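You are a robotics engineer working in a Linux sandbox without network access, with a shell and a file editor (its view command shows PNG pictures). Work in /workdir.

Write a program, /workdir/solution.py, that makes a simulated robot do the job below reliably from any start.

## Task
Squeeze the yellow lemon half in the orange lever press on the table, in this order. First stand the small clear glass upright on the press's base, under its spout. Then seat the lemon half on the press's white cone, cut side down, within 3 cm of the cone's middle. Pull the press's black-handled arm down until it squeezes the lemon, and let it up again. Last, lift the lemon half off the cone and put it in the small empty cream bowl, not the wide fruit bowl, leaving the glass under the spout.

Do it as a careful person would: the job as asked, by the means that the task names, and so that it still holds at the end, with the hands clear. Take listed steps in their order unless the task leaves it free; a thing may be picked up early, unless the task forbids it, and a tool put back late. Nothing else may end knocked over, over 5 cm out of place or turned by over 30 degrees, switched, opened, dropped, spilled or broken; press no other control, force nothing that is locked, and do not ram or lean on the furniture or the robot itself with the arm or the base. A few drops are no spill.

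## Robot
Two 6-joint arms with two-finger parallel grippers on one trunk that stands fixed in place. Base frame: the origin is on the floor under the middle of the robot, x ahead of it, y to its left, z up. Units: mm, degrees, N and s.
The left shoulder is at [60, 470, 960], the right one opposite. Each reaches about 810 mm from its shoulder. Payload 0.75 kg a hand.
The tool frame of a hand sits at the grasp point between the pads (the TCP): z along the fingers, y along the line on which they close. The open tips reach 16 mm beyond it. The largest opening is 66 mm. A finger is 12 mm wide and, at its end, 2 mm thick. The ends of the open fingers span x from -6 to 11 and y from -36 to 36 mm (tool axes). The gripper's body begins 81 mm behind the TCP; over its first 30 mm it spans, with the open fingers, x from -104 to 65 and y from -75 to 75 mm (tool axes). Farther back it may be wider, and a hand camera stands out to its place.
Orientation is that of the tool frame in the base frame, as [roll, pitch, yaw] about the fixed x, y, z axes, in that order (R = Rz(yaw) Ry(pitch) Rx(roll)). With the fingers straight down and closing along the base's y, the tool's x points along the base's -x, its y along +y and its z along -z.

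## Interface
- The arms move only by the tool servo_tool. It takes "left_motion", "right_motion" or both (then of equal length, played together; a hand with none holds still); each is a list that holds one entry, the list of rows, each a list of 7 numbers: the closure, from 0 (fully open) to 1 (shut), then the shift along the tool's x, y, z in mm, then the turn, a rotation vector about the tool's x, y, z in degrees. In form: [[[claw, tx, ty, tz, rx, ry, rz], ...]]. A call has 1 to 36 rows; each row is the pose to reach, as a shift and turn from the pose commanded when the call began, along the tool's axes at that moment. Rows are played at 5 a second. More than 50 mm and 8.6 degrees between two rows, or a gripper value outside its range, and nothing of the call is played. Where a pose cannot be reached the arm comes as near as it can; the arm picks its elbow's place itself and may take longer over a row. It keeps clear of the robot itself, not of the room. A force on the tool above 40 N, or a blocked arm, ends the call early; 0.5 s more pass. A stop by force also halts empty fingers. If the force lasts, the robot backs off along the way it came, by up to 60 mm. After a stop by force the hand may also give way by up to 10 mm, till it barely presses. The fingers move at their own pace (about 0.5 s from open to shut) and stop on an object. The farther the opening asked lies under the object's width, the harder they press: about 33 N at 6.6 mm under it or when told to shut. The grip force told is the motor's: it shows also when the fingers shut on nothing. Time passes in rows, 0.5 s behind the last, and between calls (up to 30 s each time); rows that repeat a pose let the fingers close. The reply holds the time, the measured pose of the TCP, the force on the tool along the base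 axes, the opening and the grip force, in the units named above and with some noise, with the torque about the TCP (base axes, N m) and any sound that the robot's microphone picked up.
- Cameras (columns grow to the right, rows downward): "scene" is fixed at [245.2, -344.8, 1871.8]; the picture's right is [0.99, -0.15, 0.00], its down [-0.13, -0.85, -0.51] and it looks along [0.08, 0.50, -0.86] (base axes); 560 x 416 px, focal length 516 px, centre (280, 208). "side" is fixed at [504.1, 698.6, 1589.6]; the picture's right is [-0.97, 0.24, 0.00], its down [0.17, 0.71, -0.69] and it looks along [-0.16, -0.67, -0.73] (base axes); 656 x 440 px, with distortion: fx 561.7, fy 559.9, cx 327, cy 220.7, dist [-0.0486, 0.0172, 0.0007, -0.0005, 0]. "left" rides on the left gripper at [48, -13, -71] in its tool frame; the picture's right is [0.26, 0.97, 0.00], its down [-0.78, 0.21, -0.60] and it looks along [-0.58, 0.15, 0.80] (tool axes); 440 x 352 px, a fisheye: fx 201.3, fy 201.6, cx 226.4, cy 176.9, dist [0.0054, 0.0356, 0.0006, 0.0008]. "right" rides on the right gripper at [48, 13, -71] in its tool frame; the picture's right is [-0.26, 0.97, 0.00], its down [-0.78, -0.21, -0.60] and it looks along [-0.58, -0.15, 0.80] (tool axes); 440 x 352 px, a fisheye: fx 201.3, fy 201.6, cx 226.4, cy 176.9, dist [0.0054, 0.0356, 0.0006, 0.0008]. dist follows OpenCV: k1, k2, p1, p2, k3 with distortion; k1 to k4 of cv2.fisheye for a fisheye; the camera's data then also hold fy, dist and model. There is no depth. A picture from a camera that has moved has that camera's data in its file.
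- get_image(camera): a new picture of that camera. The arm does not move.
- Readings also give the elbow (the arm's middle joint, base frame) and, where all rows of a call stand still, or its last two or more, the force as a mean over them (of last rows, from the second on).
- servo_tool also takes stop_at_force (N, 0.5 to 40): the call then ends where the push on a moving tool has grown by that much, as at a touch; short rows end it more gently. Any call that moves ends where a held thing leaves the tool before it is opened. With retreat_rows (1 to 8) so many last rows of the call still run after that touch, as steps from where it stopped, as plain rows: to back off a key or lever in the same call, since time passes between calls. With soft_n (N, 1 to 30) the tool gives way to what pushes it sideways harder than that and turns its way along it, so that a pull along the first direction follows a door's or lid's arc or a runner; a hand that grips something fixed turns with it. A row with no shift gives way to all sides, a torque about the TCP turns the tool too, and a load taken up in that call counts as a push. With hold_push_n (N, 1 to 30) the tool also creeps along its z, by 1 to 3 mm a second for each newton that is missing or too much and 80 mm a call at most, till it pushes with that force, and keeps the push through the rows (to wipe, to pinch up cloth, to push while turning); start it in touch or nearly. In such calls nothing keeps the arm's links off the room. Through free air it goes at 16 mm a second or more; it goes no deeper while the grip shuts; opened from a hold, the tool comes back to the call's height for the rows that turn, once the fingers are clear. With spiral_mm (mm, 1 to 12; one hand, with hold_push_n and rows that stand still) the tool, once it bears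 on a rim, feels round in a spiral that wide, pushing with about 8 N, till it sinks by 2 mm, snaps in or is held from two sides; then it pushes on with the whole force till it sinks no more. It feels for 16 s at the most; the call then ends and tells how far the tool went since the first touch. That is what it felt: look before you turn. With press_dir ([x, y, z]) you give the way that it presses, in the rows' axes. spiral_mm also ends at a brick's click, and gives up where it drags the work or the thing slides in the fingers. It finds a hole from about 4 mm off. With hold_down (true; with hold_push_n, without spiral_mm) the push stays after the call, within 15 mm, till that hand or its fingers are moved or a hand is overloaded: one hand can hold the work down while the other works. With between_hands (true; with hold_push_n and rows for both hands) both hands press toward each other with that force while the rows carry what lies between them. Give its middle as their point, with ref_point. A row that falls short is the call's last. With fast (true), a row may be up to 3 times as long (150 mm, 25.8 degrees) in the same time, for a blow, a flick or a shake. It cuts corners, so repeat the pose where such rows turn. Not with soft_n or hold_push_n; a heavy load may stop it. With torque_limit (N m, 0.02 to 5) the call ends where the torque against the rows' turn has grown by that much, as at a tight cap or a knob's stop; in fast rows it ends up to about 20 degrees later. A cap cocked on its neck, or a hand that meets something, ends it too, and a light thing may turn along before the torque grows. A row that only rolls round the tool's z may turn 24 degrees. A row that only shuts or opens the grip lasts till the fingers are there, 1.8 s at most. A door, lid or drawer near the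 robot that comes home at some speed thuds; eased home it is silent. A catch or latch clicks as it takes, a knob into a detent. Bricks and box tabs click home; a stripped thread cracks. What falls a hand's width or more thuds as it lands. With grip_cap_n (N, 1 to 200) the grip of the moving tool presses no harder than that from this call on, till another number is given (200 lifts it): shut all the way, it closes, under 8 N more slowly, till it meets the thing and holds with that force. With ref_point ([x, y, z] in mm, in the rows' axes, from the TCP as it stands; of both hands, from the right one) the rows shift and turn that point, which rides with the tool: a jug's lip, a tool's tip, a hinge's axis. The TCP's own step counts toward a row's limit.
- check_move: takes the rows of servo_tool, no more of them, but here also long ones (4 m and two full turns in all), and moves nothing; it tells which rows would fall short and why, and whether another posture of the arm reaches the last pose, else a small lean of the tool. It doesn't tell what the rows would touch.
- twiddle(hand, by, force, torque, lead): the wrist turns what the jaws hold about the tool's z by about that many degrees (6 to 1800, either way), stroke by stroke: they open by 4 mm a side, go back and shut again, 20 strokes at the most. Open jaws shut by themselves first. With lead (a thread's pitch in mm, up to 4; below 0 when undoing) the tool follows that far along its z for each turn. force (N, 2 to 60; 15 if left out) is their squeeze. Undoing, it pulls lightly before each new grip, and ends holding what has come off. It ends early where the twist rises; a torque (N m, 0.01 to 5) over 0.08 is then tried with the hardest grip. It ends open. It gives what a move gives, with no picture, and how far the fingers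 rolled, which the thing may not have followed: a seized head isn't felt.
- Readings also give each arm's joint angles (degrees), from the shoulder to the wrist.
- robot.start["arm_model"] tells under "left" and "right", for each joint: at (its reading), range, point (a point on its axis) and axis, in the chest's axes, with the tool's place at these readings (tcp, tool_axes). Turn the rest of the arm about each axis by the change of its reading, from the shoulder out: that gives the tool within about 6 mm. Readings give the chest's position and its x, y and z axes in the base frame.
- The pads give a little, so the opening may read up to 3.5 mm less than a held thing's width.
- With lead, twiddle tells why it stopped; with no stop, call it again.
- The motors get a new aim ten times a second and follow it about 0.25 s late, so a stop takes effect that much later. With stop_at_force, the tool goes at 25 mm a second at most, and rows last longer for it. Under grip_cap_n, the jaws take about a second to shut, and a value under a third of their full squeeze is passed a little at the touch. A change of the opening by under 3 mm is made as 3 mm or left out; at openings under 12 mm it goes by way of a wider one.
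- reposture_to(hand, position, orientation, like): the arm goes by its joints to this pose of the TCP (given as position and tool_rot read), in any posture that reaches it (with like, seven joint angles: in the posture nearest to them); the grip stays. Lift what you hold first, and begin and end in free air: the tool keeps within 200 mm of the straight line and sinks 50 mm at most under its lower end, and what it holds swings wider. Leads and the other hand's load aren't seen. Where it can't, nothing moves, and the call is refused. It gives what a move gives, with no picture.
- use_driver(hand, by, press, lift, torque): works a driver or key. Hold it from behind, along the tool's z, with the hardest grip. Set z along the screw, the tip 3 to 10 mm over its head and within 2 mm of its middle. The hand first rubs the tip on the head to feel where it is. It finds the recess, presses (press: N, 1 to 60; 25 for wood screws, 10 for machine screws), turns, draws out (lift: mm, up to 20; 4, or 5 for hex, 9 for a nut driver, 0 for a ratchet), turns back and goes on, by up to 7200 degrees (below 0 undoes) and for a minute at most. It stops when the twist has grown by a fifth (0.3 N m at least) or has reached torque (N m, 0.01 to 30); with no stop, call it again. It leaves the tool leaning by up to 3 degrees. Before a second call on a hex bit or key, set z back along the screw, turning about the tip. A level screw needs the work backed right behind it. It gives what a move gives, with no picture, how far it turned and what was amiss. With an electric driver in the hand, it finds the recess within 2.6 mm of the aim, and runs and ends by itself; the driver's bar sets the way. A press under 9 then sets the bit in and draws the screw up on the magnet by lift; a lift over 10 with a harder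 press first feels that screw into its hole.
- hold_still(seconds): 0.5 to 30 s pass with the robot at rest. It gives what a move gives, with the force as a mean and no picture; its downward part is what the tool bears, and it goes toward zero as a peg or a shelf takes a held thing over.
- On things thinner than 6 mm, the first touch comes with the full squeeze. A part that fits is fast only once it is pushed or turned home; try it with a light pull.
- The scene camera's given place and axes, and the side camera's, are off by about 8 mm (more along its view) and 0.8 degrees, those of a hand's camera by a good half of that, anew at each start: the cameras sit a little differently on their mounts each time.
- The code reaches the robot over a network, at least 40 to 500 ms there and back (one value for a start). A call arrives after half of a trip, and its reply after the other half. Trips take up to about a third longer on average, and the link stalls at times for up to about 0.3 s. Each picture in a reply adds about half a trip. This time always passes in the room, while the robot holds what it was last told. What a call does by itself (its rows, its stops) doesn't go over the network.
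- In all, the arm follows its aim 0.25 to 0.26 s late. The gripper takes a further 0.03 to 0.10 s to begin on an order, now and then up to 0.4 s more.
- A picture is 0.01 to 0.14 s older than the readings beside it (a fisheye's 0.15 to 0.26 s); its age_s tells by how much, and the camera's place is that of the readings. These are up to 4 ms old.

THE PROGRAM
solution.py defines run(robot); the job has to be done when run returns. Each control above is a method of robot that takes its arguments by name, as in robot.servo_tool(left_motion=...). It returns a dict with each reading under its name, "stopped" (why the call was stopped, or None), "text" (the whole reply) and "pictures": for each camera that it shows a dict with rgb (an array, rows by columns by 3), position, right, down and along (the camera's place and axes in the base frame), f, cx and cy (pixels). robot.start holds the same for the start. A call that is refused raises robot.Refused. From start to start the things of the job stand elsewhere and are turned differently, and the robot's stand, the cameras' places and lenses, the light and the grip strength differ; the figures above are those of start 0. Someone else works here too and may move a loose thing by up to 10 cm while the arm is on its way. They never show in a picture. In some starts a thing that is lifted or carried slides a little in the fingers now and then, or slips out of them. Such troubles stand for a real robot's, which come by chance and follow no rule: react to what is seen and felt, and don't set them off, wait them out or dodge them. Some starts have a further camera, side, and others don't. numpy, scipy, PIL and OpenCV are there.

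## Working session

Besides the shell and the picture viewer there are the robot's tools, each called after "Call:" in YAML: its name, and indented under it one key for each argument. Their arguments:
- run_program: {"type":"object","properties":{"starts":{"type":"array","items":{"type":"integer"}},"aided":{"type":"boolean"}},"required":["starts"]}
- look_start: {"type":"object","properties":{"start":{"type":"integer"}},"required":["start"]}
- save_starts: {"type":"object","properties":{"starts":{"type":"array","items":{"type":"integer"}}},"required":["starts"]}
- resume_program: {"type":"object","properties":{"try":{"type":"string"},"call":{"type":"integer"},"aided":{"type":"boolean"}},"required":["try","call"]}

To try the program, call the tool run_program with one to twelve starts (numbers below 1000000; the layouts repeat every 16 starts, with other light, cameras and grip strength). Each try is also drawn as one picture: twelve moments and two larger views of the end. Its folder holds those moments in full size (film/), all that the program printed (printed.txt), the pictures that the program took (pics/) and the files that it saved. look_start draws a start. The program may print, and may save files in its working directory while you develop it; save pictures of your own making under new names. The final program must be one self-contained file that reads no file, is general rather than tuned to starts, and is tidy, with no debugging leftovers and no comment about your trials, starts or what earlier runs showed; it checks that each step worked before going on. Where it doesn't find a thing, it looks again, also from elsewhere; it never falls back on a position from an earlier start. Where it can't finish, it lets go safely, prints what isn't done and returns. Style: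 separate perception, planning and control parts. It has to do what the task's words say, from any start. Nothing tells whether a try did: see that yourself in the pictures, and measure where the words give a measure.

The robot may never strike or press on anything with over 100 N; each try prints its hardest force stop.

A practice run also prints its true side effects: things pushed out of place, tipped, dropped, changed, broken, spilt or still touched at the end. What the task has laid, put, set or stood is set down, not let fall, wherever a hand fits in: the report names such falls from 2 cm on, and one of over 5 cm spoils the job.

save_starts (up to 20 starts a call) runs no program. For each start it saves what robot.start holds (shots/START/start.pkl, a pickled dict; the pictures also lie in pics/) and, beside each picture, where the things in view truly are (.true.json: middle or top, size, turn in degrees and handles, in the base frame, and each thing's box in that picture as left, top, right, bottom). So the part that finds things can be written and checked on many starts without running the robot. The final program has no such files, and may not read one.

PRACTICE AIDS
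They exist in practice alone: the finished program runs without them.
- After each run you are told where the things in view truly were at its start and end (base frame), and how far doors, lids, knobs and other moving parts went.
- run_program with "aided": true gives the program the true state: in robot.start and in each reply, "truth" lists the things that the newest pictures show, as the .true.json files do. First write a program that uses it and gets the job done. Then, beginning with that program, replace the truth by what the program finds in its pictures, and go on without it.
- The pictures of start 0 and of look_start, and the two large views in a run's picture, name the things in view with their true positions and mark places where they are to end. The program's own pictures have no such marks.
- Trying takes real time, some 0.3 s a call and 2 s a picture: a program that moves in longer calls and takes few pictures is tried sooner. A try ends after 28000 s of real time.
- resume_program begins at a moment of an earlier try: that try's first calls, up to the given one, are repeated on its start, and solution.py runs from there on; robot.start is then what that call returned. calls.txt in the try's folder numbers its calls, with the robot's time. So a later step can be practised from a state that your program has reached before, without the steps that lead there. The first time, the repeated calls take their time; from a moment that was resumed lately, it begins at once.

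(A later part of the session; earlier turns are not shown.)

```bash
cd /workdir && cat src/c_survey.py src/d_track.py
```

```text
# ======================================================================================
# Perception: finding the things in a whole picture
# ======================================================================================

class Survey:
    """Searches one picture for the things, on level grids laid over the robot's reach."""

    CELL = 3.0
    XS, YS = np.arange(150.0, 900.0, CELL), np.arange(-650.0, 850.0, CELL)

    def __init__(self, camera, hidden=None):
        self.camera, self.hidden = camera, hidden
        self.grid = np.stack(np.meshgrid(self.XS, self.YS, indexing="ij"), -1)
        colour, seen = self._level(0.0)
        red, green, blue = np.moveaxis(colour, 2, 0)
        saturation = (red - blue) / (red + blue + 20)
        warm = seen & (red > 45) & (saturation > 0.33) & (red - green > 0.35 * (red - blue)) & (green > blue)
        count, labels, stats, _ = cv2.connectedComponentsWithStats(self._opened(warm, 9).astype(np.uint8))
        self.table = np.zeros(seen.shape, bool)
        self.wood = np.array([140.0, 85.0, 40.0])
        if count > 1:
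            areas = stats[1:, cv2.CC_STAT_AREA]
            top = np.isin(labels, 1 + np.flatnonzero(areas > 0.2 * areas.max()))
            hull = cv2.convexHull(np.argwhere(top)[:, ::-1].astype(np.int32))
            self.table = cv2.fillConvexPoly(np.zeros(seen.shape, np.uint8), hull, 1).astype(bool)
            self.wood = np.median(colour[top], 0)

    def _level(self, height):
        """The picture as it falls on the level plane at height above the table."""
        points = np.concatenate([self.grid, np.full(self.grid.shape[:2] + (1,), TABLE_Z + height)], -1)
        pixels = self.camera.project(points).astype(np.float32)
        seen = self.camera.frames(pixels, 1) & (self.camera.pose.inward(points)[..., 2] > 0)
        colour = cv2.remap(self.camera.rgb, pixels[..., 0], pixels[..., 1], cv2.INTER_LINEAR)
        return cv2.GaussianBlur(colour, (0, 0), 0.7), seen

    def _kernel(self, outer, inner=0.0):
        reach = int(outer / self.CELL)
        radius = np.hypot(*np.mgrid[-reach:reach + 1, -reach:reach + 1]) * self.CELL
        return ((radius <= outer) & (radius >= inner)).astype(np.uint8)

    def _opened(self, mask, radius):
        return cv2.morphologyEx(mask.astype(np.uint8), cv2.MORPH_OPEN, self._kernel(radius)).astype(bool)

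    def _share(self, mask, outer, inner=0.0):
        kernel = self._kernel(outer, inner).astype(np.float32)
        return cv2.filter2D(mask.astype(np.float32), -1, kernel / kernel.sum(), borderType=cv2.BORDER_CONSTANT)

    def _peaks(self, merit, least, count=3):
        """Places on or right beside the table where merit peaks, the best first."""
        merit = np.where(self._share(self.table, 30) > 0.15, cv2.GaussianBlur(merit, (0, 0), 1.0), -1.0)
        places = []
        while len(places) < count and merit.max() > least:
            place = self.grid[np.unravel_index(merit.argmax(), merit.shape)]
            places.append(np.r_[place, TABLE_Z])
            merit[np.linalg.norm(self.grid - place, axis=-1) < 45] = -1.0
        return places

    def _pale(self, height):
        colour, seen = self._level(height)
        red, green, blue = np.moveaxis(colour, 2, 0)
        return seen & (green > 0.8 * red) & (blue > 0.45 * red) & (green < 1.12 * red) & (green > 0.9 * self.wood[1])

    def _orange(self, height):
        colour, seen = self._level(height)
        return seen & (colour[..., 0] - colour[..., 1] > 1.45 * (self.wood[0] - self.wood[1]))

    def _fitted(self, shape, pose, spread):
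        """The pose of an upright thing, slid and turned until its outline fits the picture."""
        def moved(values):
            return pose.nudged(np.r_[values[:2], 0, 0, 0, values[2]])
        fit = EdgeFitter(lambda values: (self.camera, outline_at(shape, moved(values), self.camera)),
                         spread, self.hidden).solve(guesses=1, tries=400)
        return moved(fit.values), fit

    def press(self):
        """The white cone in its dark funnel, with the orange plate on one side."""
        pale = self._pale(DISC_TOP)
        bright = self._level(DISC_TOP)[0][..., 2]
        merit = self._share(pale, 36) * np.clip(1 - self._share(bright, 58, 46) / (self._share(bright, 36) + 1), 0, 1)
        plate = self._share(self._orange(PLATE_TOP), 45)
        best = None
        for place in self._peaks(merit, 0.15):
            spots = np.rint((place[:2] + STAND[0] * heading_ring(90)[:, :2] - self.grid[0, 0]) / self.CELL).astype(int)
            cover = plate[tuple(np.clip(spots, 0, np.array(plate.shape) - 1).T)]
            yaw = 4.0 * gaussian_filter1d(cover, 2, mode="wrap").argmax()
            for lean in (-12, 0, 12):
                pose, fit = self._fitted(press_outline, Pose(place, turn((yaw + lean) * UP)), [5, 5, 8])
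                if fit.agrees(35, 0.4) and (best is None or fit.score > best[0]):
                    best = fit.score, pose

    def lemon(self, height=0.0):
        """A round, evenly yellow patch of the lemon's size; height is that of what it lies on."""
        colour, seen = self._level(height + LEMON_HEIGHT / 3)
        red, green, blue = np.moveaxis(colour, 2, 0)
        yellow = seen & (green > 0.76 * red) & (green < 1.12 * red) & (blue < 0.5 * green) & (green > 45)
        places = self._peaks(self._share(yellow, 27) - self._share(yellow, 54, 42), 0.5, 1)
        return places[0] + height * UP if places else None

    def bowl(self):
        """A pale disc of the small bowl's size; the fruit bowl is pale beyond that size too."""
        pale = self._pale(BOWL_HEIGHT)
        merit = self._share(pale, 56, 34) - self._share(pale, 82, 68)
        for place in self._peaks(merit, 0.45):
            pose, fit = self._fitted(bowl_outline, Pose(place), [6, 6, 0.01])
            if fit.agrees(18, 0.55):
                return pose.position
        return None

    def glasses(self):
        """Places where the wood's colour is veiled in grey over a glass's height, the likeliest first."""
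        wood = (self.wood[0] - self.wood[2]) / (self.wood[0] + self.wood[2] + 20)
        inside, around = [], []
        for height, radius in ((5, 22), (45, 26), (85, 30)):
            colour, seen = self._level(height)
            red, green, blue = np.moveaxis(colour, 2, 0)
            saturation = (red - blue) / (red + blue + 20) / wood
            brightness = green / self.wood[1]
            veiled = (seen & (saturation > 0.2) & (red - green > 0.4 * (red - blue)) & (red - green < 0.8 * (red - blue))
                      & (brightness > 0.35) & (brightness < 1.45))
            veil = veiled * np.clip((0.9 - saturation) / 0.15, 0, 1)
            inside.append(self._share(veil, radius))
            around.append(self._share(veil, 70, 52))
        merit = np.mean(inside, 0) - np.mean(around, 0)
        return self._peaks(merit * (self._share(self.table, 40) > 0.8), 0.25)

    def clutter(self):
        """Level places of whatever is not bare wood, as far as it may stand up from the table."""
        colour, seen = self._level(20.0)
        red, green, blue = np.moveaxis(colour, 2, 0)
        other = seen & self.table & ((red - green < 0.38 * (red - blue)) | (blue > 0.8 * red)) & (colour.max(2) > 50)
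        other = self._opened(cv2.morphologyEx(other.astype(np.uint8), cv2.MORPH_CLOSE, self._kernel(6)), 9)
        return self.grid[::3, ::3][other[::3, ::3]]


# ======================================================================================
# Perception: what a hand's camera tells
# ======================================================================================

class HandEye:
    """How a hand's camera sits on it, and how far the hand truly lies from its readings."""

    def __init__(self, read, picture):
        self.given_mount = read.inverse().then(Camera(picture).pose)
        self.mount_shifts = []
        self.bias = np.zeros(6)
        self.fixed_at = None

    @property
    def mount(self):
        return self.given_mount.shifted(np.median(self.mount_shifts or [np.zeros(3)], 0))

    def true_pose(self, read):
        return read.nudged(self.bias)

    def read_pose(self, true):
        return true.nudged(-self.bias)

    def doubt(self, read):
        """How far the bias may have changed since the press was last seen."""
        if self.fixed_at is None:
            return np.repeat([14.0, 2.5], 3)
        way = (np.linalg.norm(read.position - self.fixed_at.position) / 250
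               + np.linalg.norm(turn_vector(read.axes @ self.fixed_at.axes.T)) / 50)
        return np.repeat(np.array([1.5, 0.4]) + min(way, 1.0) * np.array([5.0, 1.5]), 3)


class HandView:
    """One picture of a hand's camera.  Making it updates the hand's mount and bias."""

    def __init__(self, eye, picture, opening, press, held=None):
        self.eye, self.opening, self.press, self.held = eye, opening, press, held
        self.picture = Camera(picture)
        self.read = self.picture.pose.then(eye.given_mount.inverse())
        if held is None and opening > 40:
            self._fit_fingers()
        self.sees_press = self._fit_press()

    @property
    def tool(self):
        return self.eye.true_pose(self.read)

    @property
    def camera(self):
        return self.picture.at(self.tool.then(self.eye.mount))

    def _fit_fingers(self):
        fingers = finger_outline(self.opening)
        fit = EdgeFitter(lambda shift: (self.picture.at(self.eye.given_mount.shifted(shift)), fingers),
                         [5, 3, 5]).solve(tries=600)
        if fit.agrees(38, 0.7):
            self.eye.mount_shifts.append(fit.values)

    def behind_hand(self, camera, outline):
        mount = self.eye.mount
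        points = mount.outward(camera.pose.inward(outline.points))
        hidden = behind_fingers(points, mount.position, self.opening)
        if self.held is not None:
            hidden |= behind_ball(points, mount.position, *self.held)
        return hidden

    def behind_hand_or_press(self, camera, outline):
        return self.behind_hand(camera, outline) | behind_press(self.press.inward(outline.points),
                                                                self.press.inward(camera.pose.position))

    def _fit_press(self):
        mount = self.eye.mount

        def scene(change):
            camera = self.picture.at(self.read.nudged(self.eye.bias + change).then(mount))
            return camera, outline_at(press_outline, self.press, camera)
        fit = EdgeFitter(scene, self.eye.doubt(self.read), self.behind_hand).solve(guesses=4, tries=4000)
        if not fit.agrees(20 if self.eye.fixed_at else 40, 0.55):
            return False
        self.eye.bias = self.eye.bias + fit.values
        self.eye.fixed_at = self.read
        return True

    def locate(self, shape, place, spread, least=16):
        """Where an upright thing near place stands, as this hand has to reach for it; None if it is not there."""
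        camera = self.camera
        height_spread = 1.5 if self.sees_press else self.eye.doubt(self.read)[2]
        fit = EdgeFitter(lambda shift: (camera, outline_at(shape, Pose(place + shift), camera)),
                         [spread, spread, height_spread], self.behind_hand_or_press).solve()
        if not fit.agrees(least, 0.55):
            return None
        self.eye.bias[2] -= fit.values[2]
        return place + fit.values * [1, 1, 0]
```

```bash
cd /workdir && cat src/e_plan.py src/f_grasp.py
```

```text
# ======================================================================================
# Planning: the arm's kinematics and the room that it has
# ======================================================================================

class Kinematics:
    """Joint angles: waist, rise of the upper arm, bend of the elbow, and roll, pitch and twist of the wrist."""

    LOW = np.array([-150.0, 11.0, 20.0, -166.0, 12.0, -168.0])
    HIGH = np.array([150.0, 160.0, 150.0, 166.0, 120.0, 168.0])
    MARGIN_WEIGHTS = np.array([1.0, 2.0, 0.7, 0.7, 1.0, 0.7])
    TOOL_IN_HAND = np.array([[0.0, 0.0, 1.0], [0.0, 1.0, 0.0], [-1.0, 0.0, 0.0]])

    def __init__(self, model, chest):
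        points = np.array(model["point"], float)
        self.shoulder = points[1] + chest
        self.upper = np.linalg.norm(points[3] - points[1])
        self.fore = np.linalg.norm(points[5] - points[3])
        self.hand = np.linalg.norm(model["tcp"] - points[5])

    @staticmethod
    def _forearm_axes(joints):
        return turn([0, 0, joints[0]]) @ turn([0, joints[2] - joints[1], 0])

    def elbow(self, joints):
        rise = np.radians(joints[1])
        return self.shoulder + self.upper * (np.cos(rise) * heading(joints[0]) + np.sin(rise) * UP)

    def pose(self, joints):
        forearm = self._forearm_axes(joints)
        hand = forearm @ turn([joints[3], 0, 0]) @ turn([0, joints[4], 0]) @ turn([joints[5], 0, 0])
        return Pose(self.elbow(joints) + self.fore * forearm[:, 0] + self.hand * hand[:, 0], hand @ self.TOOL_IN_HAND)

    def joints(self, pose):
        """The posture with the elbow up and the wrist pitched forward; stretched out if pose is too far."""
        reach = pose.position - self.hand * pose.axes[:, 2] - self.shoulder
        cosine = (reach @ reach - self.upper ** 2 - self.fore ** 2) / (2 * self.upper * self.fore)
        bend = np.arccos(np.clip(cosine, -1, 1))
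        rise = (np.arctan2(reach[2], np.hypot(reach[0], reach[1]))
                + np.arctan2(self.fore * np.sin(bend), self.upper + self.fore * np.cos(bend)))
        arm = [azimuth_of(reach), np.degrees(rise), np.degrees(bend)]
        wrist = self._forearm_axes(arm).T @ pose.axes @ self.TOOL_IN_HAND.T
        return np.r_[arm, np.degrees([np.arctan2(wrist[1, 0], -wrist[2, 0]), np.arccos(np.clip(wrist[0, 0], -1, 1)),
                                      np.arctan2(wrist[0, 1], wrist[0, 2])])]

    def bring(self, joints, position):
        """The posture near joints that puts the TCP at position, with the wrist's angles kept."""
        for _ in range(2):
            here = self.pose(joints).position
            slopes = np.array([self.pose(joints + step).position - here for step in 0.1 * np.eye(6)[:3]]).T / 0.1
            joints = joints + np.r_[np.linalg.solve(slopes, position - here), 0, 0, 0]
        return joints

    def margin(self, path):
        """How far a path of postures stays from the limits; below zero it cannot be followed."""
        path = np.atleast_2d(path)
        if len(path) > 1 and np.abs(np.diff(path, axis=0)).max() > 90:
            return -1.0
        return np.min(np.minimum(path - self.LOW, self.HIGH - path) * self.MARGIN_WEIGHTS)


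@dataclass
class Layout:
    """Where the things are believed to be; glass, lemon and bowl by the middle of their undersides."""
    press: Pose
    glass: np.ndarray = None
    lemon: np.ndarray = None
    bowl: np.ndarray = None
    clutter: np.ndarray = field(default_factory=lambda: np.zeros((0, 2)))

    @property
    def stand(self):
        return self.press.outward(STAND)

    @property
    def cone(self):
        return self.press.outward(CONE_TOP * UP)

    def lever(self, lean):
        """The lever's frame at a lean from the vertical: origin at the pivot, z along the lever, y along the hinge."""
        return self.press.then(Pose(PIVOT, turn([0, -lean, 0])))


def box_distance(points, low, high):
    beyond = np.maximum(np.subtract(low, points), np.subtract(points, high))
    return np.linalg.norm(np.maximum(beyond, 0), axis=-1) + np.minimum(beyond.max(-1), 0)


def drum_distance(points, foot, radius, height):
    offset = points - foot
    return box_distance(np.stack([np.hypot(offset[..., 0], offset[..., 1]), offset[..., 2]], -1),
                        [-radius, 0], [radius, height])


def rod_distance(points, start, end, radius):
    along = end - start
    share = np.clip((points - start) @ along / (along @ along), 0, 1)
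    return np.linalg.norm(points - start - share[..., None] * along, axis=-1) - radius


class Room:
    """Distances to the things of a layout, except those that a move is meant to touch."""

    PLATFORM = [-400.0, -900.0, 785.0], [185.0, 900.0, 835.0]
    CLUTTER_HEIGHT = 42.0

    def __init__(self, layout, ignore=()):
        self.layout, self.ignore = layout, ignore
        self.clutter = cKDTree(layout.clutter) if len(layout.clutter) else None

    def distances(self, points, platform_shift=0.0):
        layout = self.layout
        local, lever = layout.press.inward(points), layout.lever(LEVER_REST).inward(points)
        parts = {
            "table": lambda: points[..., 2] - TABLE_Z,
            "platform": lambda: box_distance(points - platform_shift, *self.PLATFORM),
            "plate": lambda: box_distance(local, [PLATE_FRONT, -PLATE_SIDE, 0], [PLATE_BACK, PLATE_SIDE, PLATE_TOP]),
            "body": lambda: drum_distance(local, 0, 61, 150),
            "funnel": lambda: drum_distance(local, 150 * UP, FUNNEL_RADIUS, FUNNEL_TOP - 150),
            "cone": lambda: drum_distance(local, DISC_TOP * UP, 26, CONE_TOP - DISC_TOP),
            "spout": lambda: rod_distance(local, SPOUT_ROOT, SPOUT_TIP, 7.5),
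            "post": lambda: rod_distance(local, PIVOT * [1, 0, 0], PIVOT, 18),
            "lever": lambda: np.minimum(rod_distance(lever, 0 * UP, LEVER_LENGTH * UP, 11),
                                        box_distance(lever, [-26, -24, 58], [0, 24, 108]))}
        if layout.glass is not None:
            parts["glass"] = lambda: drum_distance(points, layout.glass, GLASS_RIM, GLASS_HEIGHT)
        if layout.lemon is not None:
            parts["lemon"] = lambda: drum_distance(points, layout.lemon, LEMON_RADIUS, LEMON_HEIGHT)
        if layout.bowl is not None:
            parts["bowl"] = lambda: drum_distance(points, layout.bowl, BOWL_RADIUS, BOWL_HEIGHT)
        return np.min([distance() for name, distance in parts.items() if name not in self.ignore], 0)

    def clutter_distance(self, points):
        above = points[..., 2] - TABLE_Z - self.CLUTTER_HEIGHT
        low = above < 20
        if self.clutter is None or not low.any():
            return np.inf
        return np.min(np.maximum(self.clutter.query(points[low][:, :2])[0] - 5, above[low]))


def box_points(low, high, step):
    """Points on the faces of a box."""
    axes = [np.linspace(a, b, int(np.ceil((b - a) / step)) + 1) for a, b in zip(low, high)]
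    points = np.array(list(itertools.product(*axes)))
    return points[np.any((points == low) | (points == high), 1)]


GRIPPER_BODY = np.r_[box_points([-50, -75, -111], [30, 75, -81], 30), box_points([30, -35, -105], [65, 35, -70], 35),
                     box_points([-112, -25, -135], [-50, 25, -93], 22)]


def hand_points(opening):
    """Points on the wedge-shaped fingers and the gripper's body, in the tool's frame."""
    back, across, out, side = (grid.ravel() for grid in np.meshgrid(
        [0.0, 10, 20, 31, 42, 54, 66, 80], [0, 1], [0, 0.5, 1], [-1, 1]))
    x = np.where(across, 7 + 0.17 * back, -4 - 0.13 * back)
    y = side * (opening / 2 + out * np.minimum(2 + 0.62 * back, 40))
    return np.r_[np.c_[x, y, TIP_REACH - back], GRIPPER_BODY]


def tool_axes(azimuth, tilt):
    """Fingers that lean by tilt from straight down toward azimuth, and close along a level line."""
    return turn([0, 0, azimuth]) @ turn([0, -tilt, 0]) @ np.diag([-1.0, 1.0, -1.0])


def straight_way(poses, step=22.0, swing=5.0):
    """Poses at short steps along the straight lines through the given ones."""
    way = [poses[0]]
    for start, end in zip(poses, poses[1:]):
        count = int(max(np.linalg.norm(end.position - start.position) / step,
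                        np.linalg.norm(turn_vector(end.axes @ start.axes.T)) / swing)) + 1
        way += [start.toward(end, (k + 1) / count) for k in range(count)]
    return way


class Reach:
    """Judges and finds ways for one arm; all poses are true ones."""

    ENOUGH_CLEARANCE, ENOUGH_MARGIN = 22.0, 14.0

    def __init__(self, kinematics, eye):
        self.kinematics, self.eye = kinematics, eye

    def joints(self, pose):
        return self.kinematics.joints(self.eye.read_pose(pose))

    def pose(self, joints):
        return self.eye.true_pose(self.kinematics.pose(joints))

    def clearance(self, path, room, points):
        """The least distance of the arm from the room and from its clutter, along a path of postures."""
        shift, spots, links = self.eye.bias[:3], [], []
        for joints in path:
            pose = self.pose(joints)
            wrist = pose.outward(-self.kinematics.hand * UP)
            spots.append(pose.outward(points))
            links.append(np.r_[np.linspace(pose.outward(-135 * UP), wrist, 3),
                               np.linspace(wrist, self.kinematics.elbow(joints) + shift, 8)])
        spots = np.array(spots)
        return (min(room.distances(spots, shift).min(), room.distances(np.array(links), shift).min() - 37),
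                room.clutter_distance(spots))

    def merit(self, poses, room, points):
        """How well the arm can follow straight lines through poses, from 0 to 1; below 0 it cannot."""
        if self.kinematics.margin([self.joints(pose) for pose in poses[:1]]) < 0:
            return -1.0
        path = [self.joints(pose) for pose in straight_way(poses, 30.0, 12.0)]
        margin = min(self.kinematics.margin(path) / self.ENOUGH_MARGIN, 1.0)
        if margin < 0:
            return -1.0
        clearance, clutter = self.clearance(path, room, points)
        if clearance < 0:
            return -1.0
        return (min(clearance / self.ENOUGH_CLEARANCE, 1.0) ** 0.6 * margin ** 0.3
                * np.interp(clutter, [-15, 12], [0.5, 1.0]))

    def joint_way(self, postures):
        """Postures at short steps along the lines in joint space through the given ones."""
        way = [postures[0]]
        for start, end in zip(postures, postures[1:]):
            count = int(np.max(np.abs(end - start) / [3.0, 3.0, 4.0, 8.0, 5.0, 8.0])) + 1
            way += list(np.linspace(start, end, count + 1)[1:])
        return way

    def _stopovers(self, pose):
        """Postures above pose and drawn back from it, where a way may turn."""
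        inward = unit((self.kinematics.shoulder - pose.position) * [1, 1, 0])
        shifts = [rise * UP + back * way for rise, back, way in (
            (70, 0, inward), (0, 90, inward), (60, 70, -heading(0)), (150, 60, inward), (200, 170, inward))]
        postures = [self.joints(pose.shifted(shift)) for shift in shifts]
        return [joints for joints in postures if self.kinematics.margin(joints) > 0]

    def free_way(self, start, goal, room, points):
        """The shortest way of postures from start to goal that keeps clear of the room, or None."""
        end = self.joints(goal)
        cramped = min(self.clearance([joints], room, points)[0] for joints in (start, end))
        wanted = min(0.8 * cramped, cramped - 2, 30.0)
        routes = [[start] + leave + arrive + [end]
                  for leave in [[]] + [[joints] for joints in self._stopovers(self.pose(start))]
                  for arrive in [[]] + [[joints] for joints in self._stopovers(goal)]]
        best = -np.inf, None
        for way in sorted(map(self.joint_way, routes), key=len):
            clearance, clutter = self.clearance(way, room, points)
            if clearance >= wanted and clutter > 0:
                return way
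            best = max(best, (clearance, way), key=lambda entry: entry[0])
        return best[1] if best[0] > min(cramped - 4, 8.0) else None


# ======================================================================================
# Planning: how to take hold of each thing and where to let it go
# ======================================================================================

PINCH_OPENING = 30.0
AZIMUTHS = np.arange(-130.0, 131.0, 10.0)


def best_of(options, merit):
    """The option of the highest merit with that merit; None and -1 if no option is possible."""
    rated = max(((merit(option), k, option) for k, option in enumerate(options)), default=(-1.0, 0, None))
    return (rated[2], rated[0]) if rated[0] > 0 else (None, -1.0)


def backed(pose, back, rise=0.0):
    """Pose drawn back level against the fingers' direction, and raised."""
    return pose.shifted(rise * UP - back * np.cross(pose.axes[:, 1], UP))


@dataclass
class Grasp:
    """The tool's pose relative to the middle of an upright thing's underside, for the azimuth 0."""
    tool: Pose
    tilt: float

    def at(self, place, azimuth):
        return Pose(place, turn(azimuth * UP)).then(self.tool)


def rim_grasp(tilt, side):
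    """A pinch on the glass's wall, with the pads leaning as the wall does."""
    lean = np.degrees(np.arctan2(GLASS_RIM - GLASS_FOOT, GLASS_HEIGHT))
    position = np.array([-4 * np.sin(np.radians(tilt)), side * (GLASS_RIM - 2), GLASS_HEIGHT - 8])
    return Grasp(Pose(position, turn([-side * lean, 0, 0]) @ tool_axes(0, tilt)), tilt)


def dome_grasp(tilt, gap=2.0):
    """A grip across the lemon's widest part, with the fingertips gap above its cut face."""
    axes = tool_axes(0, tilt)
    lowest_corner = axes @ [7.0, 0.0, TIP_REACH]
    return Grasp(Pose(np.array([3.0, 0.0, gap]) - lowest_corner, axes), tilt)


def glass_points(grasp):
    ring = heading_ring(12)
    return grasp.tool.inward(np.r_[GLASS_FOOT * ring, 31 * ring + 45 * UP, GLASS_RIM * ring + GLASS_HEIGHT * UP])


def glass_pick_way(grasp, place, azimuth):
    """From where the hand looks at the glass, by a place right above the rim, to the pinch."""
    pinch = grasp.at(place, azimuth)
    return [backed(pinch, 70, 80), backed(pinch, 12, 45), pinch]


def glass_carry_way(grasp, layout, start, azimuth, lift):
    """From start low over the table to the plate's front, and from there in under the spout."""
    entry = layout.stand - 45 * layout.press.axes[:, 0]
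    lifted = start.shifted((TABLE_Z + lift + grasp.tool.position[2] - start.position[2]) * UP)
    return [lifted, grasp.at(entry + (lift - PLATE_TOP) * UP, azimuth),
            grasp.at(entry + 11 * UP, azimuth), grasp.at(layout.stand + 11 * UP, azimuth)]


def plan_glass(reach, layout):
    """The merit, grasp and azimuth for taking the glass so that it can be stood under the spout."""
    room, points = Room(layout, ("glass",)), hand_points(PINCH_OPENING)
    best = -1.0, None, None
    for tilt, side in itertools.product((30, 38, 22, 46), (-1, 1)):
        grasp = rim_grasp(tilt, side)
        picks = sorted(((reach.merit(glass_pick_way(grasp, layout.glass, azimuth), room, points), azimuth)
                        for azimuth in AZIMUTHS), reverse=True)
        for pick_merit, azimuth in picks[:6]:
            if pick_merit > max(best[0], 0):
                merit = min(pick_merit, plan_glass_carry(reach, layout, grasp, grasp.at(layout.glass, azimuth))[0])
                best = max(best, (merit, grasp, azimuth), key=lambda plan: plan[0])
    return best


def plan_glass_carry(reach, layout, grasp, start):
    """The merit, the way and the last azimuth for carrying the glass from start to above its stand."""
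    room = Room(layout, ("glass", "table", "plate"))
    points = np.r_[hand_points(4.0), glass_points(grasp)]
    first = azimuth_of(np.cross(start.axes[:, 1], UP))

    def merit(option):
        azimuth, lift = option
        standing = grasp.at(layout.stand, azimuth)
        leaving = reach.merit([standing, standing.then(Pose(-60 * UP))], room, hand_points(16.0))
        if leaving < 0:
            return leaving
        carrying = reach.merit(glass_carry_way(grasp, layout, start, azimuth, lift), room, points)
        return min(leaving, carrying) * (1 - abs(azimuth - first) / 900) * (1 - (lift - 27) / 150)
    option, rating = best_of(itertools.product(AZIMUTHS[np.abs(AZIMUTHS - first) < 75], (27.0, 52.0)), merit)
    if option is None:
        return rating, None, None
    return rating, glass_carry_way(grasp, layout, start, *option), option[0]


def lemon_pick_way(grasp, place, azimuth):
    grip = grasp.at(place, azimuth)
    return [backed(grip, 55, 85), backed(grip, 22, 32), grip]


def lemon_seat_way(grasp, layout, azimuth):
    seated = grasp.at(layout.cone, azimuth)
    return [backed(seated, 75, 40), backed(seated, 8, 16), seated]


def plan_lemon_seat(reach, layout, grasp):
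    room, points = Room(layout, ("lemon", "cone", "funnel")), hand_points(FULL_OPENING)
    return best_of(AZIMUTHS, lambda azimuth: reach.merit(lemon_seat_way(grasp, layout, azimuth), room, points))


def plan_lemon(reach, layout):
    """The merit, grasp and azimuth for taking the lemon so that it can be seated on the cone."""
    room, points = Room(layout, ("lemon", "table")), hand_points(FULL_OPENING)
    best = -1.0, None, None
    for tilt in (52, 48, 56, 44):
        grasp = dome_grasp(tilt)
        azimuth, merit = best_of(np.arange(-130.0, 131.0, 5.0), lambda azimuth: reach.merit(
            lemon_pick_way(grasp, layout.lemon, azimuth), room, points))
        merit = min(merit, plan_lemon_seat(reach, layout, grasp)[1])
        best = max(best, (merit, grasp, azimuth), key=lambda plan: plan[0])
    return best


def handle_grip(swing, slant, flip):
    """The tool's pose on the handle in the lever's frame; it comes from the side, swung to the front and slanted up."""
    along = turn(swing * UP) @ turn([slant, 0, 0]) @ [0.0, -1.0, 0.0]
    closing = flip * unit(np.cross(UP, along))
    return Pose(HANDLE_AT * UP + 6 * along, np.c_[np.cross(closing, along), closing, along])


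def plan_lever(reach, layout, last_lean=95.0):
    """The grip on the handle with which the arm can follow the whole stroke, and its merit."""
    points = hand_points(FULL_OPENING)

    def merit(grip):
        stroke = [layout.lever(lean).then(grip) for lean in np.linspace(LEVER_REST, last_lean, 7)]
        return reach.merit([stroke[0].then(Pose(-65 * UP))] + stroke, Room(layout, ("lever",)), points)
    return best_of([handle_grip(*option) for option in itertools.product(
        np.arange(0, 61, 10), np.arange(0, 51, 10), (-1, 1))], merit)
```

```bash
cd /workdir && cat src/g_arm.py dev/dbg.py dev/res.py dev/xc.py dev/x6.py
```

```text
# ======================================================================================
# Control: one arm
# ======================================================================================

class Trouble(Exception):
    """A step did not come off."""


class Arm:
    """Moves a soft arm through true poses.

    Friction makes each joint stop short of its aim, on the side that it came from, so the aim leads
    the joint by half its play in its sense of motion.  The shoulder also sags, and its play grows,
    as the hand reaches out.  trims takes up what remains, for either sense of each joint.
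    """

    HALF_PLAY = np.array([0.17, 0.40, 0.42, 0.15, 0.22, 0.15])
    SHOULDER = np.array([0.0, 1.0, 0.0, 0.0, 0.0, 0.0])

    def __init__(self, robot, side):
        self.robot, self.side = robot, side
        self.kinematics = Kinematics(robot.start["arm_model"][side], np.array(robot.start["chest position"], float))
        self._take(robot.start)
        self.eye = HandEye(self.read, robot.start["pictures"][side])
        self.reach = Reach(self.kinematics, self.eye)
        self.home, self.aim = self.read, self.read
        self.sense, self.trims, self.turning_points = np.zeros(6), np.zeros((2, 6)), self.joints
        self.closure, self.crept_to = 0.0, None

    def _take(self, reply):
        axes = Rotation.from_euler("xyz", reply[self.side + "_tool_rot"], degrees=True).as_matrix()
        self.read = Pose(np.array(reply[self.side + "_position"], float), axes)
        self.joints = self.kinematics.joints(self.read)
        self.opening = float(reply[self.side + "_grip_width"])
        self.force = np.array(reply[self.side + "_wrist_force"], float)

    @property
    def pose(self):
        return self.eye.true_pose(self.read)

    def _aim_for(self, joints):
        change = joints - self.turning_points
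        moving = (change * self.sense > 0) | (np.abs(change) > 0.04)
        self.sense = np.where(moving, np.sign(change), self.sense)
        self.turning_points = np.where(moving, joints, self.turning_points)
        return self.kinematics.pose(joints + self._lead(joints, self.sense))

    def _lead(self, joints, sense):
        """How far the aim has to lie from joints; a sense of 0 gives the middle of the play."""
        radius = np.linalg.norm((self.kinematics.pose(joints).position - self.kinematics.shoulder)[:2])
        sag, play = (0.0031 * radius - 0.4) * self.SHOULDER, self.HALF_PLAY + 0.0015 * radius * self.SHOULDER
        return sag + sense * play + (self.trims[0] * (1 - sense) + self.trims[1] * (1 + sense)) / 2

    def _play(self, aims, **options):
        """Sends the aims in as few calls as their limits allow; returns why a call stopped, or None."""
        aims, self.crept_to = straight_way([self.aim] + aims, 45.0, 7.0)[1:], None
        while aims:
            rows, back = [], self.aim.inverse()
            while aims and len(rows) < 36 and (not rows or np.linalg.norm(rows[-1][4:]) < 100):
                last = aims.pop(0)
                step = back.then(last)
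                rows.append(np.r_[self.closure, step.position, turn_vector(step.axes)].tolist())
            reply = self.robot.servo_tool(**{self.side + "_motion": [rows]}, **options)
            self._take(reply)
            self.aim = last
            if reply["stopped"]:
                self.aim, self.sense = self.read, np.zeros(6)
                return reply["stopped"]
        return None

    def follow(self, path, touching=False, **options):
        """Goes through a path of postures.  With touching, falling short is not taken for sag."""
        if self.kinematics.margin(path[-1]) < -8:
            raise Trouble("a pose is out of reach")
        self.turning_points = self.joints
        aims = [self._aim_for(joints) for joints in path]
        stopped = self._play(aims + aims[-1:], **options)
        if stopped:
            raise Trouble(f"the {self.side} arm was stopped: {stopped}")
        if not touching:
            self._learn(path[-1])

    def move(self, *poses, step=20.0, **options):
        """Goes along straight lines."""
        self.follow([self.reach.joints(pose) for pose in straight_way([self.pose, *poses], step)[1:]], **options)

    def travel(self, goal, room, carried=np.zeros((0, 3))):
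        """Goes to goal by some way that is free."""
        way = self.reach.free_way(self.joints, goal, room, np.r_[hand_points(self.opening), carried])
        if way is None:
            raise Trouble("there is no free way")
        self.follow(way[1:])

    def settle(self, pose, tolerance=1.2, tries=4):
        """Creeps to a pose in free air until the readings agree with it."""
        for _ in range(tries):
            if np.linalg.norm(self.pose.position - pose.position) < tolerance:
                break
            self.move(pose, step=8.0)

    def creep(self, pose, finest=0.035):
        """A short, exact step from where the last picture was taken.

        Only the joints that have to move are pushed through their play; then every aim comes back to
        the middle of the play, so that the arm stays put.
        """
        goal = self.reach.joints(pose)
        goal[3:] = np.where(np.abs(goal - self.joints)[3:] > 0.5, goal[3:], self.joints[3:])
        goal = self.kinematics.bring(goal, self.eye.read_pose(pose).position)
        self.sense = np.where(np.abs(goal - self.joints) > finest, np.sign(goal - self.joints), 0.0)
        goal = np.where(self.sense, goal, self.joints)
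        push, rest = (self.kinematics.pose(goal + self._lead(goal, share * self.sense)) for share in (1.0, 0.3))
        self._play([push] * 5 + [rest])
        self.crept_to = goal

    def _learn(self, goal):
        shares = np.array([np.interp(self.sense, [-1, 0, 1], weights) for weights in ([0.8, 0, 0.3], [0.3, 0, 0.8])])
        self.trims = np.clip(self.trims + shares * (goal - self.joints), -2.0, 2.0)

    def open_to(self, opening, **options):
        self.closure = float(np.clip(1 - opening / FULL_OPENING, 0, 1))
        self._play([self.aim] * 3, **options)

    def grip(self, force):
        self.closure = 1.0
        self._play([self.aim] * 6, grip_cap_n=force)

    def look(self, press, held=None):
        picture = self.robot.get_image(camera=self.side)["pictures"][self.side]
        view = HandView(self.eye, picture, self.opening, press, held)
        self.read, self.joints = view.read, self.kinematics.joints(view.read)
        if self.crept_to is not None:
            self._learn(self.crept_to)
        self.crept_to = None
        return view




# ---------------------------------------------------------------- development only
import pickle, time as _time
np.set_printoptions(precision=1, suppress=True, linewidth=220)
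LOG = []
_fits = []
def _flush():
    pickle.dump(LOG, open('log.pkl', 'wb'))
_solve = EdgeFitter.solve
def _solve2(self, *a, **k):
    f = _solve(self, *a, **k)
    cam, o = self.scene(f.values)
    if LOG: LOG[-1].setdefault('fits', []).append((cam.project(o.points).astype(np.float32), f.shown, f.matched, f.values))
    return f
EdgeFitter.solve = _solve2
class Spy:
    def __init__(s, r): s.r = r; s.start = r.start; s.Refused = r.Refused; s.truth = {}; s.n = 0; s.last = r.start; s._t(r.start)
    def _t(s, rep):
        tr = rep.get('truth')
        for t in (tr['things'] if isinstance(tr, dict) else tr) if tr else []: s.truth[t['name']] = t
    def servo_tool(s, **k):
        rep = s.r.servo_tool(**k); s.n += 1; s.last = rep
        h = 'left' if 'left_motion' in k else 'right'
        LOG.append(dict(n=s.n, kind='move', args=k, read={a: b for a, b in rep.items() if a not in ('pictures', 'truth')}))
        extra = [l for l in rep['text'].split('\n') if not l.startswith(('left_', 'right_', 'chest', 'clock'))]
        print(f"  #{s.n} t={rep['clock']} {h[0]} rows={len(k[h+'_motion'][0])} p={rep[h+'_position']} F={rep[h+'_wrist_force']} w={rep[h+'_grip_width']} gf={rep[h+'_grip_force']}", rep['stopped'] or '', ' '.join(extra)[:160] if 'sound' in rep['text'] or rep['stopped'] else '')
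        return rep
    def get_image(s, **k):
        rep = s.r.get_image(**k); s.n += 1; s._t(rep)
        LOG.append(dict(n=s.n, kind='pic', cam=k['camera'], pic=rep['pictures'][k['camera']], truth=dict(s.truth), read={a: b for a, b in s.last.items() if a not in ('pictures', 'truth', 'text')}))
        return rep
    def __getattr__(s, a): return getattr(s.r, a)
_hv = HandView.__init__
def _hv2(self, eye, picture, opening, press, *a, **k):
    LOG[-1]['state'] = dict(bias=eye.bias.copy(), shifts=list(eye.mount_shifts), fixed=eye.fixed_at and (eye.fixed_at.position, eye.fixed_at.axes), opening=opening, press=(press.position, press.axes), given=(eye.given_mount.position, eye.given_mount.axes), a=a, k=k)
    _hv(self, eye, picture, opening, press, *a, **k); f = LOG[-1]['fits'][-1]
    print(f"  #{LOG[-1]['n']} view press={self.sees_press} {f[2].sum()}/{f[1].sum()} bias={eye.bias} mount={eye.mount.position-eye.given_mount.position} tool={self.tool.position}")
HandView.__init__ = _hv2
_loc = HandView.locate
def _loc2(self, shape, place, *a, **k):
    r = _loc(self, shape, place, *a, **k); f = LOG[-1]['fits'][-1]
    print(f"     locate {shape.__name__} {f[2].sum()}/{f[1].sum()} shift={f[3]} -> {r}"); return r
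HandView.locate = _loc2
_run = run
def run(robot):
    try: _run(Spy(robot))
    finally: _flush(); print('cpu', round(_time.process_time(), 1))
import pickle
def restore(robot, run, call, s, side='left'):
    st = pickle.load(open(f'/workdir/shots/{s}/start.pkl', 'rb')); now = robot.start
    L = [e for e in pickle.load(open(f'/workdir/runs/{run}/log.pkl', 'rb')) if e['n'] <= call]
    robot.start = st; arm = Arm(robot, side)
    for e in L:
        if e['kind'] == 'move':
            row = e['args'][side + '_motion'][0][-1]; arm.aim = arm.aim.then(Pose(np.array(row[1:4]), turn(row[4:]))); arm.closure = row[0]
            q = arm.joints; arm._take(e['read']); arm.sense = np.where(abs(arm.joints - q) > 0.1, np.sign(arm.joints - q), arm.sense)
        elif 'state' in e: S = e['state']
    arm.eye.bias = S['bias'].copy(); arm.eye.mount_shifts = S['shifts']; arm.eye.fixed_at = Pose(*S['fixed'])
    return arm, Layout(Pose(*S['press']))
class Rig:
    def __init__(s, robot):
        s.robot = robot; s.arm, s.lay = restore(robot, '005_start1', 50, 1)
        s.base = s.arm.pose; s.fwd = unit(np.cross(s.base.axes[:, 1], UP)); s.left = np.cross(UP, s.fwd)
        s.held = Pose(np.array([9.8, .3, 17.3]), s.base.axes.T)
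    def tr(s, tag):
        arm, lay, fwd, left = s.arm, s.lay, s.fwd, s.left
        v = arm.look(lay.press, (np.array([0., 0, 8]), 34)); t = s.robot.truth['lemon half']; cam = v.camera
        p = v.tool.then(s.held)
        P = lambda x: p.nudged(np.r_[x[:3], x[3] * left + x[4] * fwd])
        f = EdgeFitter(lambda x: (cam, outline_at(lemon_outline, P(x), cam)), [3, 3, 3, 6, 5]).solve(); L = P(f.values); d = L.position - lay.cone; n = L.axes[:, 2]
        if f.matched.sum() > 18: s.held = v.tool.inverse().then(L)
        print('   TRUTH', tag, {k: t[k] for k in ('centre', 'tilt')}, s.robot.truth['reamer cone']['now'], 'seen fwd/left/up', np.array([d @ fwd, d @ left, d[2]]), 'lean fwd/left', np.degrees(np.arcsin([n @ fwd, n @ left])), 'support %.2f' % ((d + 19 * UP) @ n), f.matched.sum(), f.shown.sum())
        return L
def run(robot):
    R = Rig(robot); arm, lay, fwd, left = R.arm, R.lay, R.fwd, R.left
    R.tr('start')
    OFF = 1.1 * fwd + 0 * left
    def goal(h):
        L = arm.pose.then(R.held); n = L.axes[:, 2]
        A = turn(np.degrees(np.cross(n, UP))) @ L.axes
        return Pose(lay.cone + OFF + (h - 0.5) * UP, A).then(R.held.inverse())
    arm.move(goal(5), step=4); L = R.tr('above')
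    for h in (3, 3, 3, 1.5, 1.5, 0.6, 0.1, -0.2):
        q = arm.joints; arm.creep(goal(h)); want = arm.crept_to - q; L = R.tr('h %.1f' % h)
        with np.printoptions(precision=2): print('      want', want, 'got', arm.joints - q, 'trims', arm.trims.ravel())
    arm.open_to(66); R.tr('open')
    robot.hold_still(seconds=4); R.tr('later')
    arm.move(arm.pose.then(Pose(-30 * UP)), step=3); R.tr('back')
    robot.hold_still(seconds=10); R.tr('later')
```

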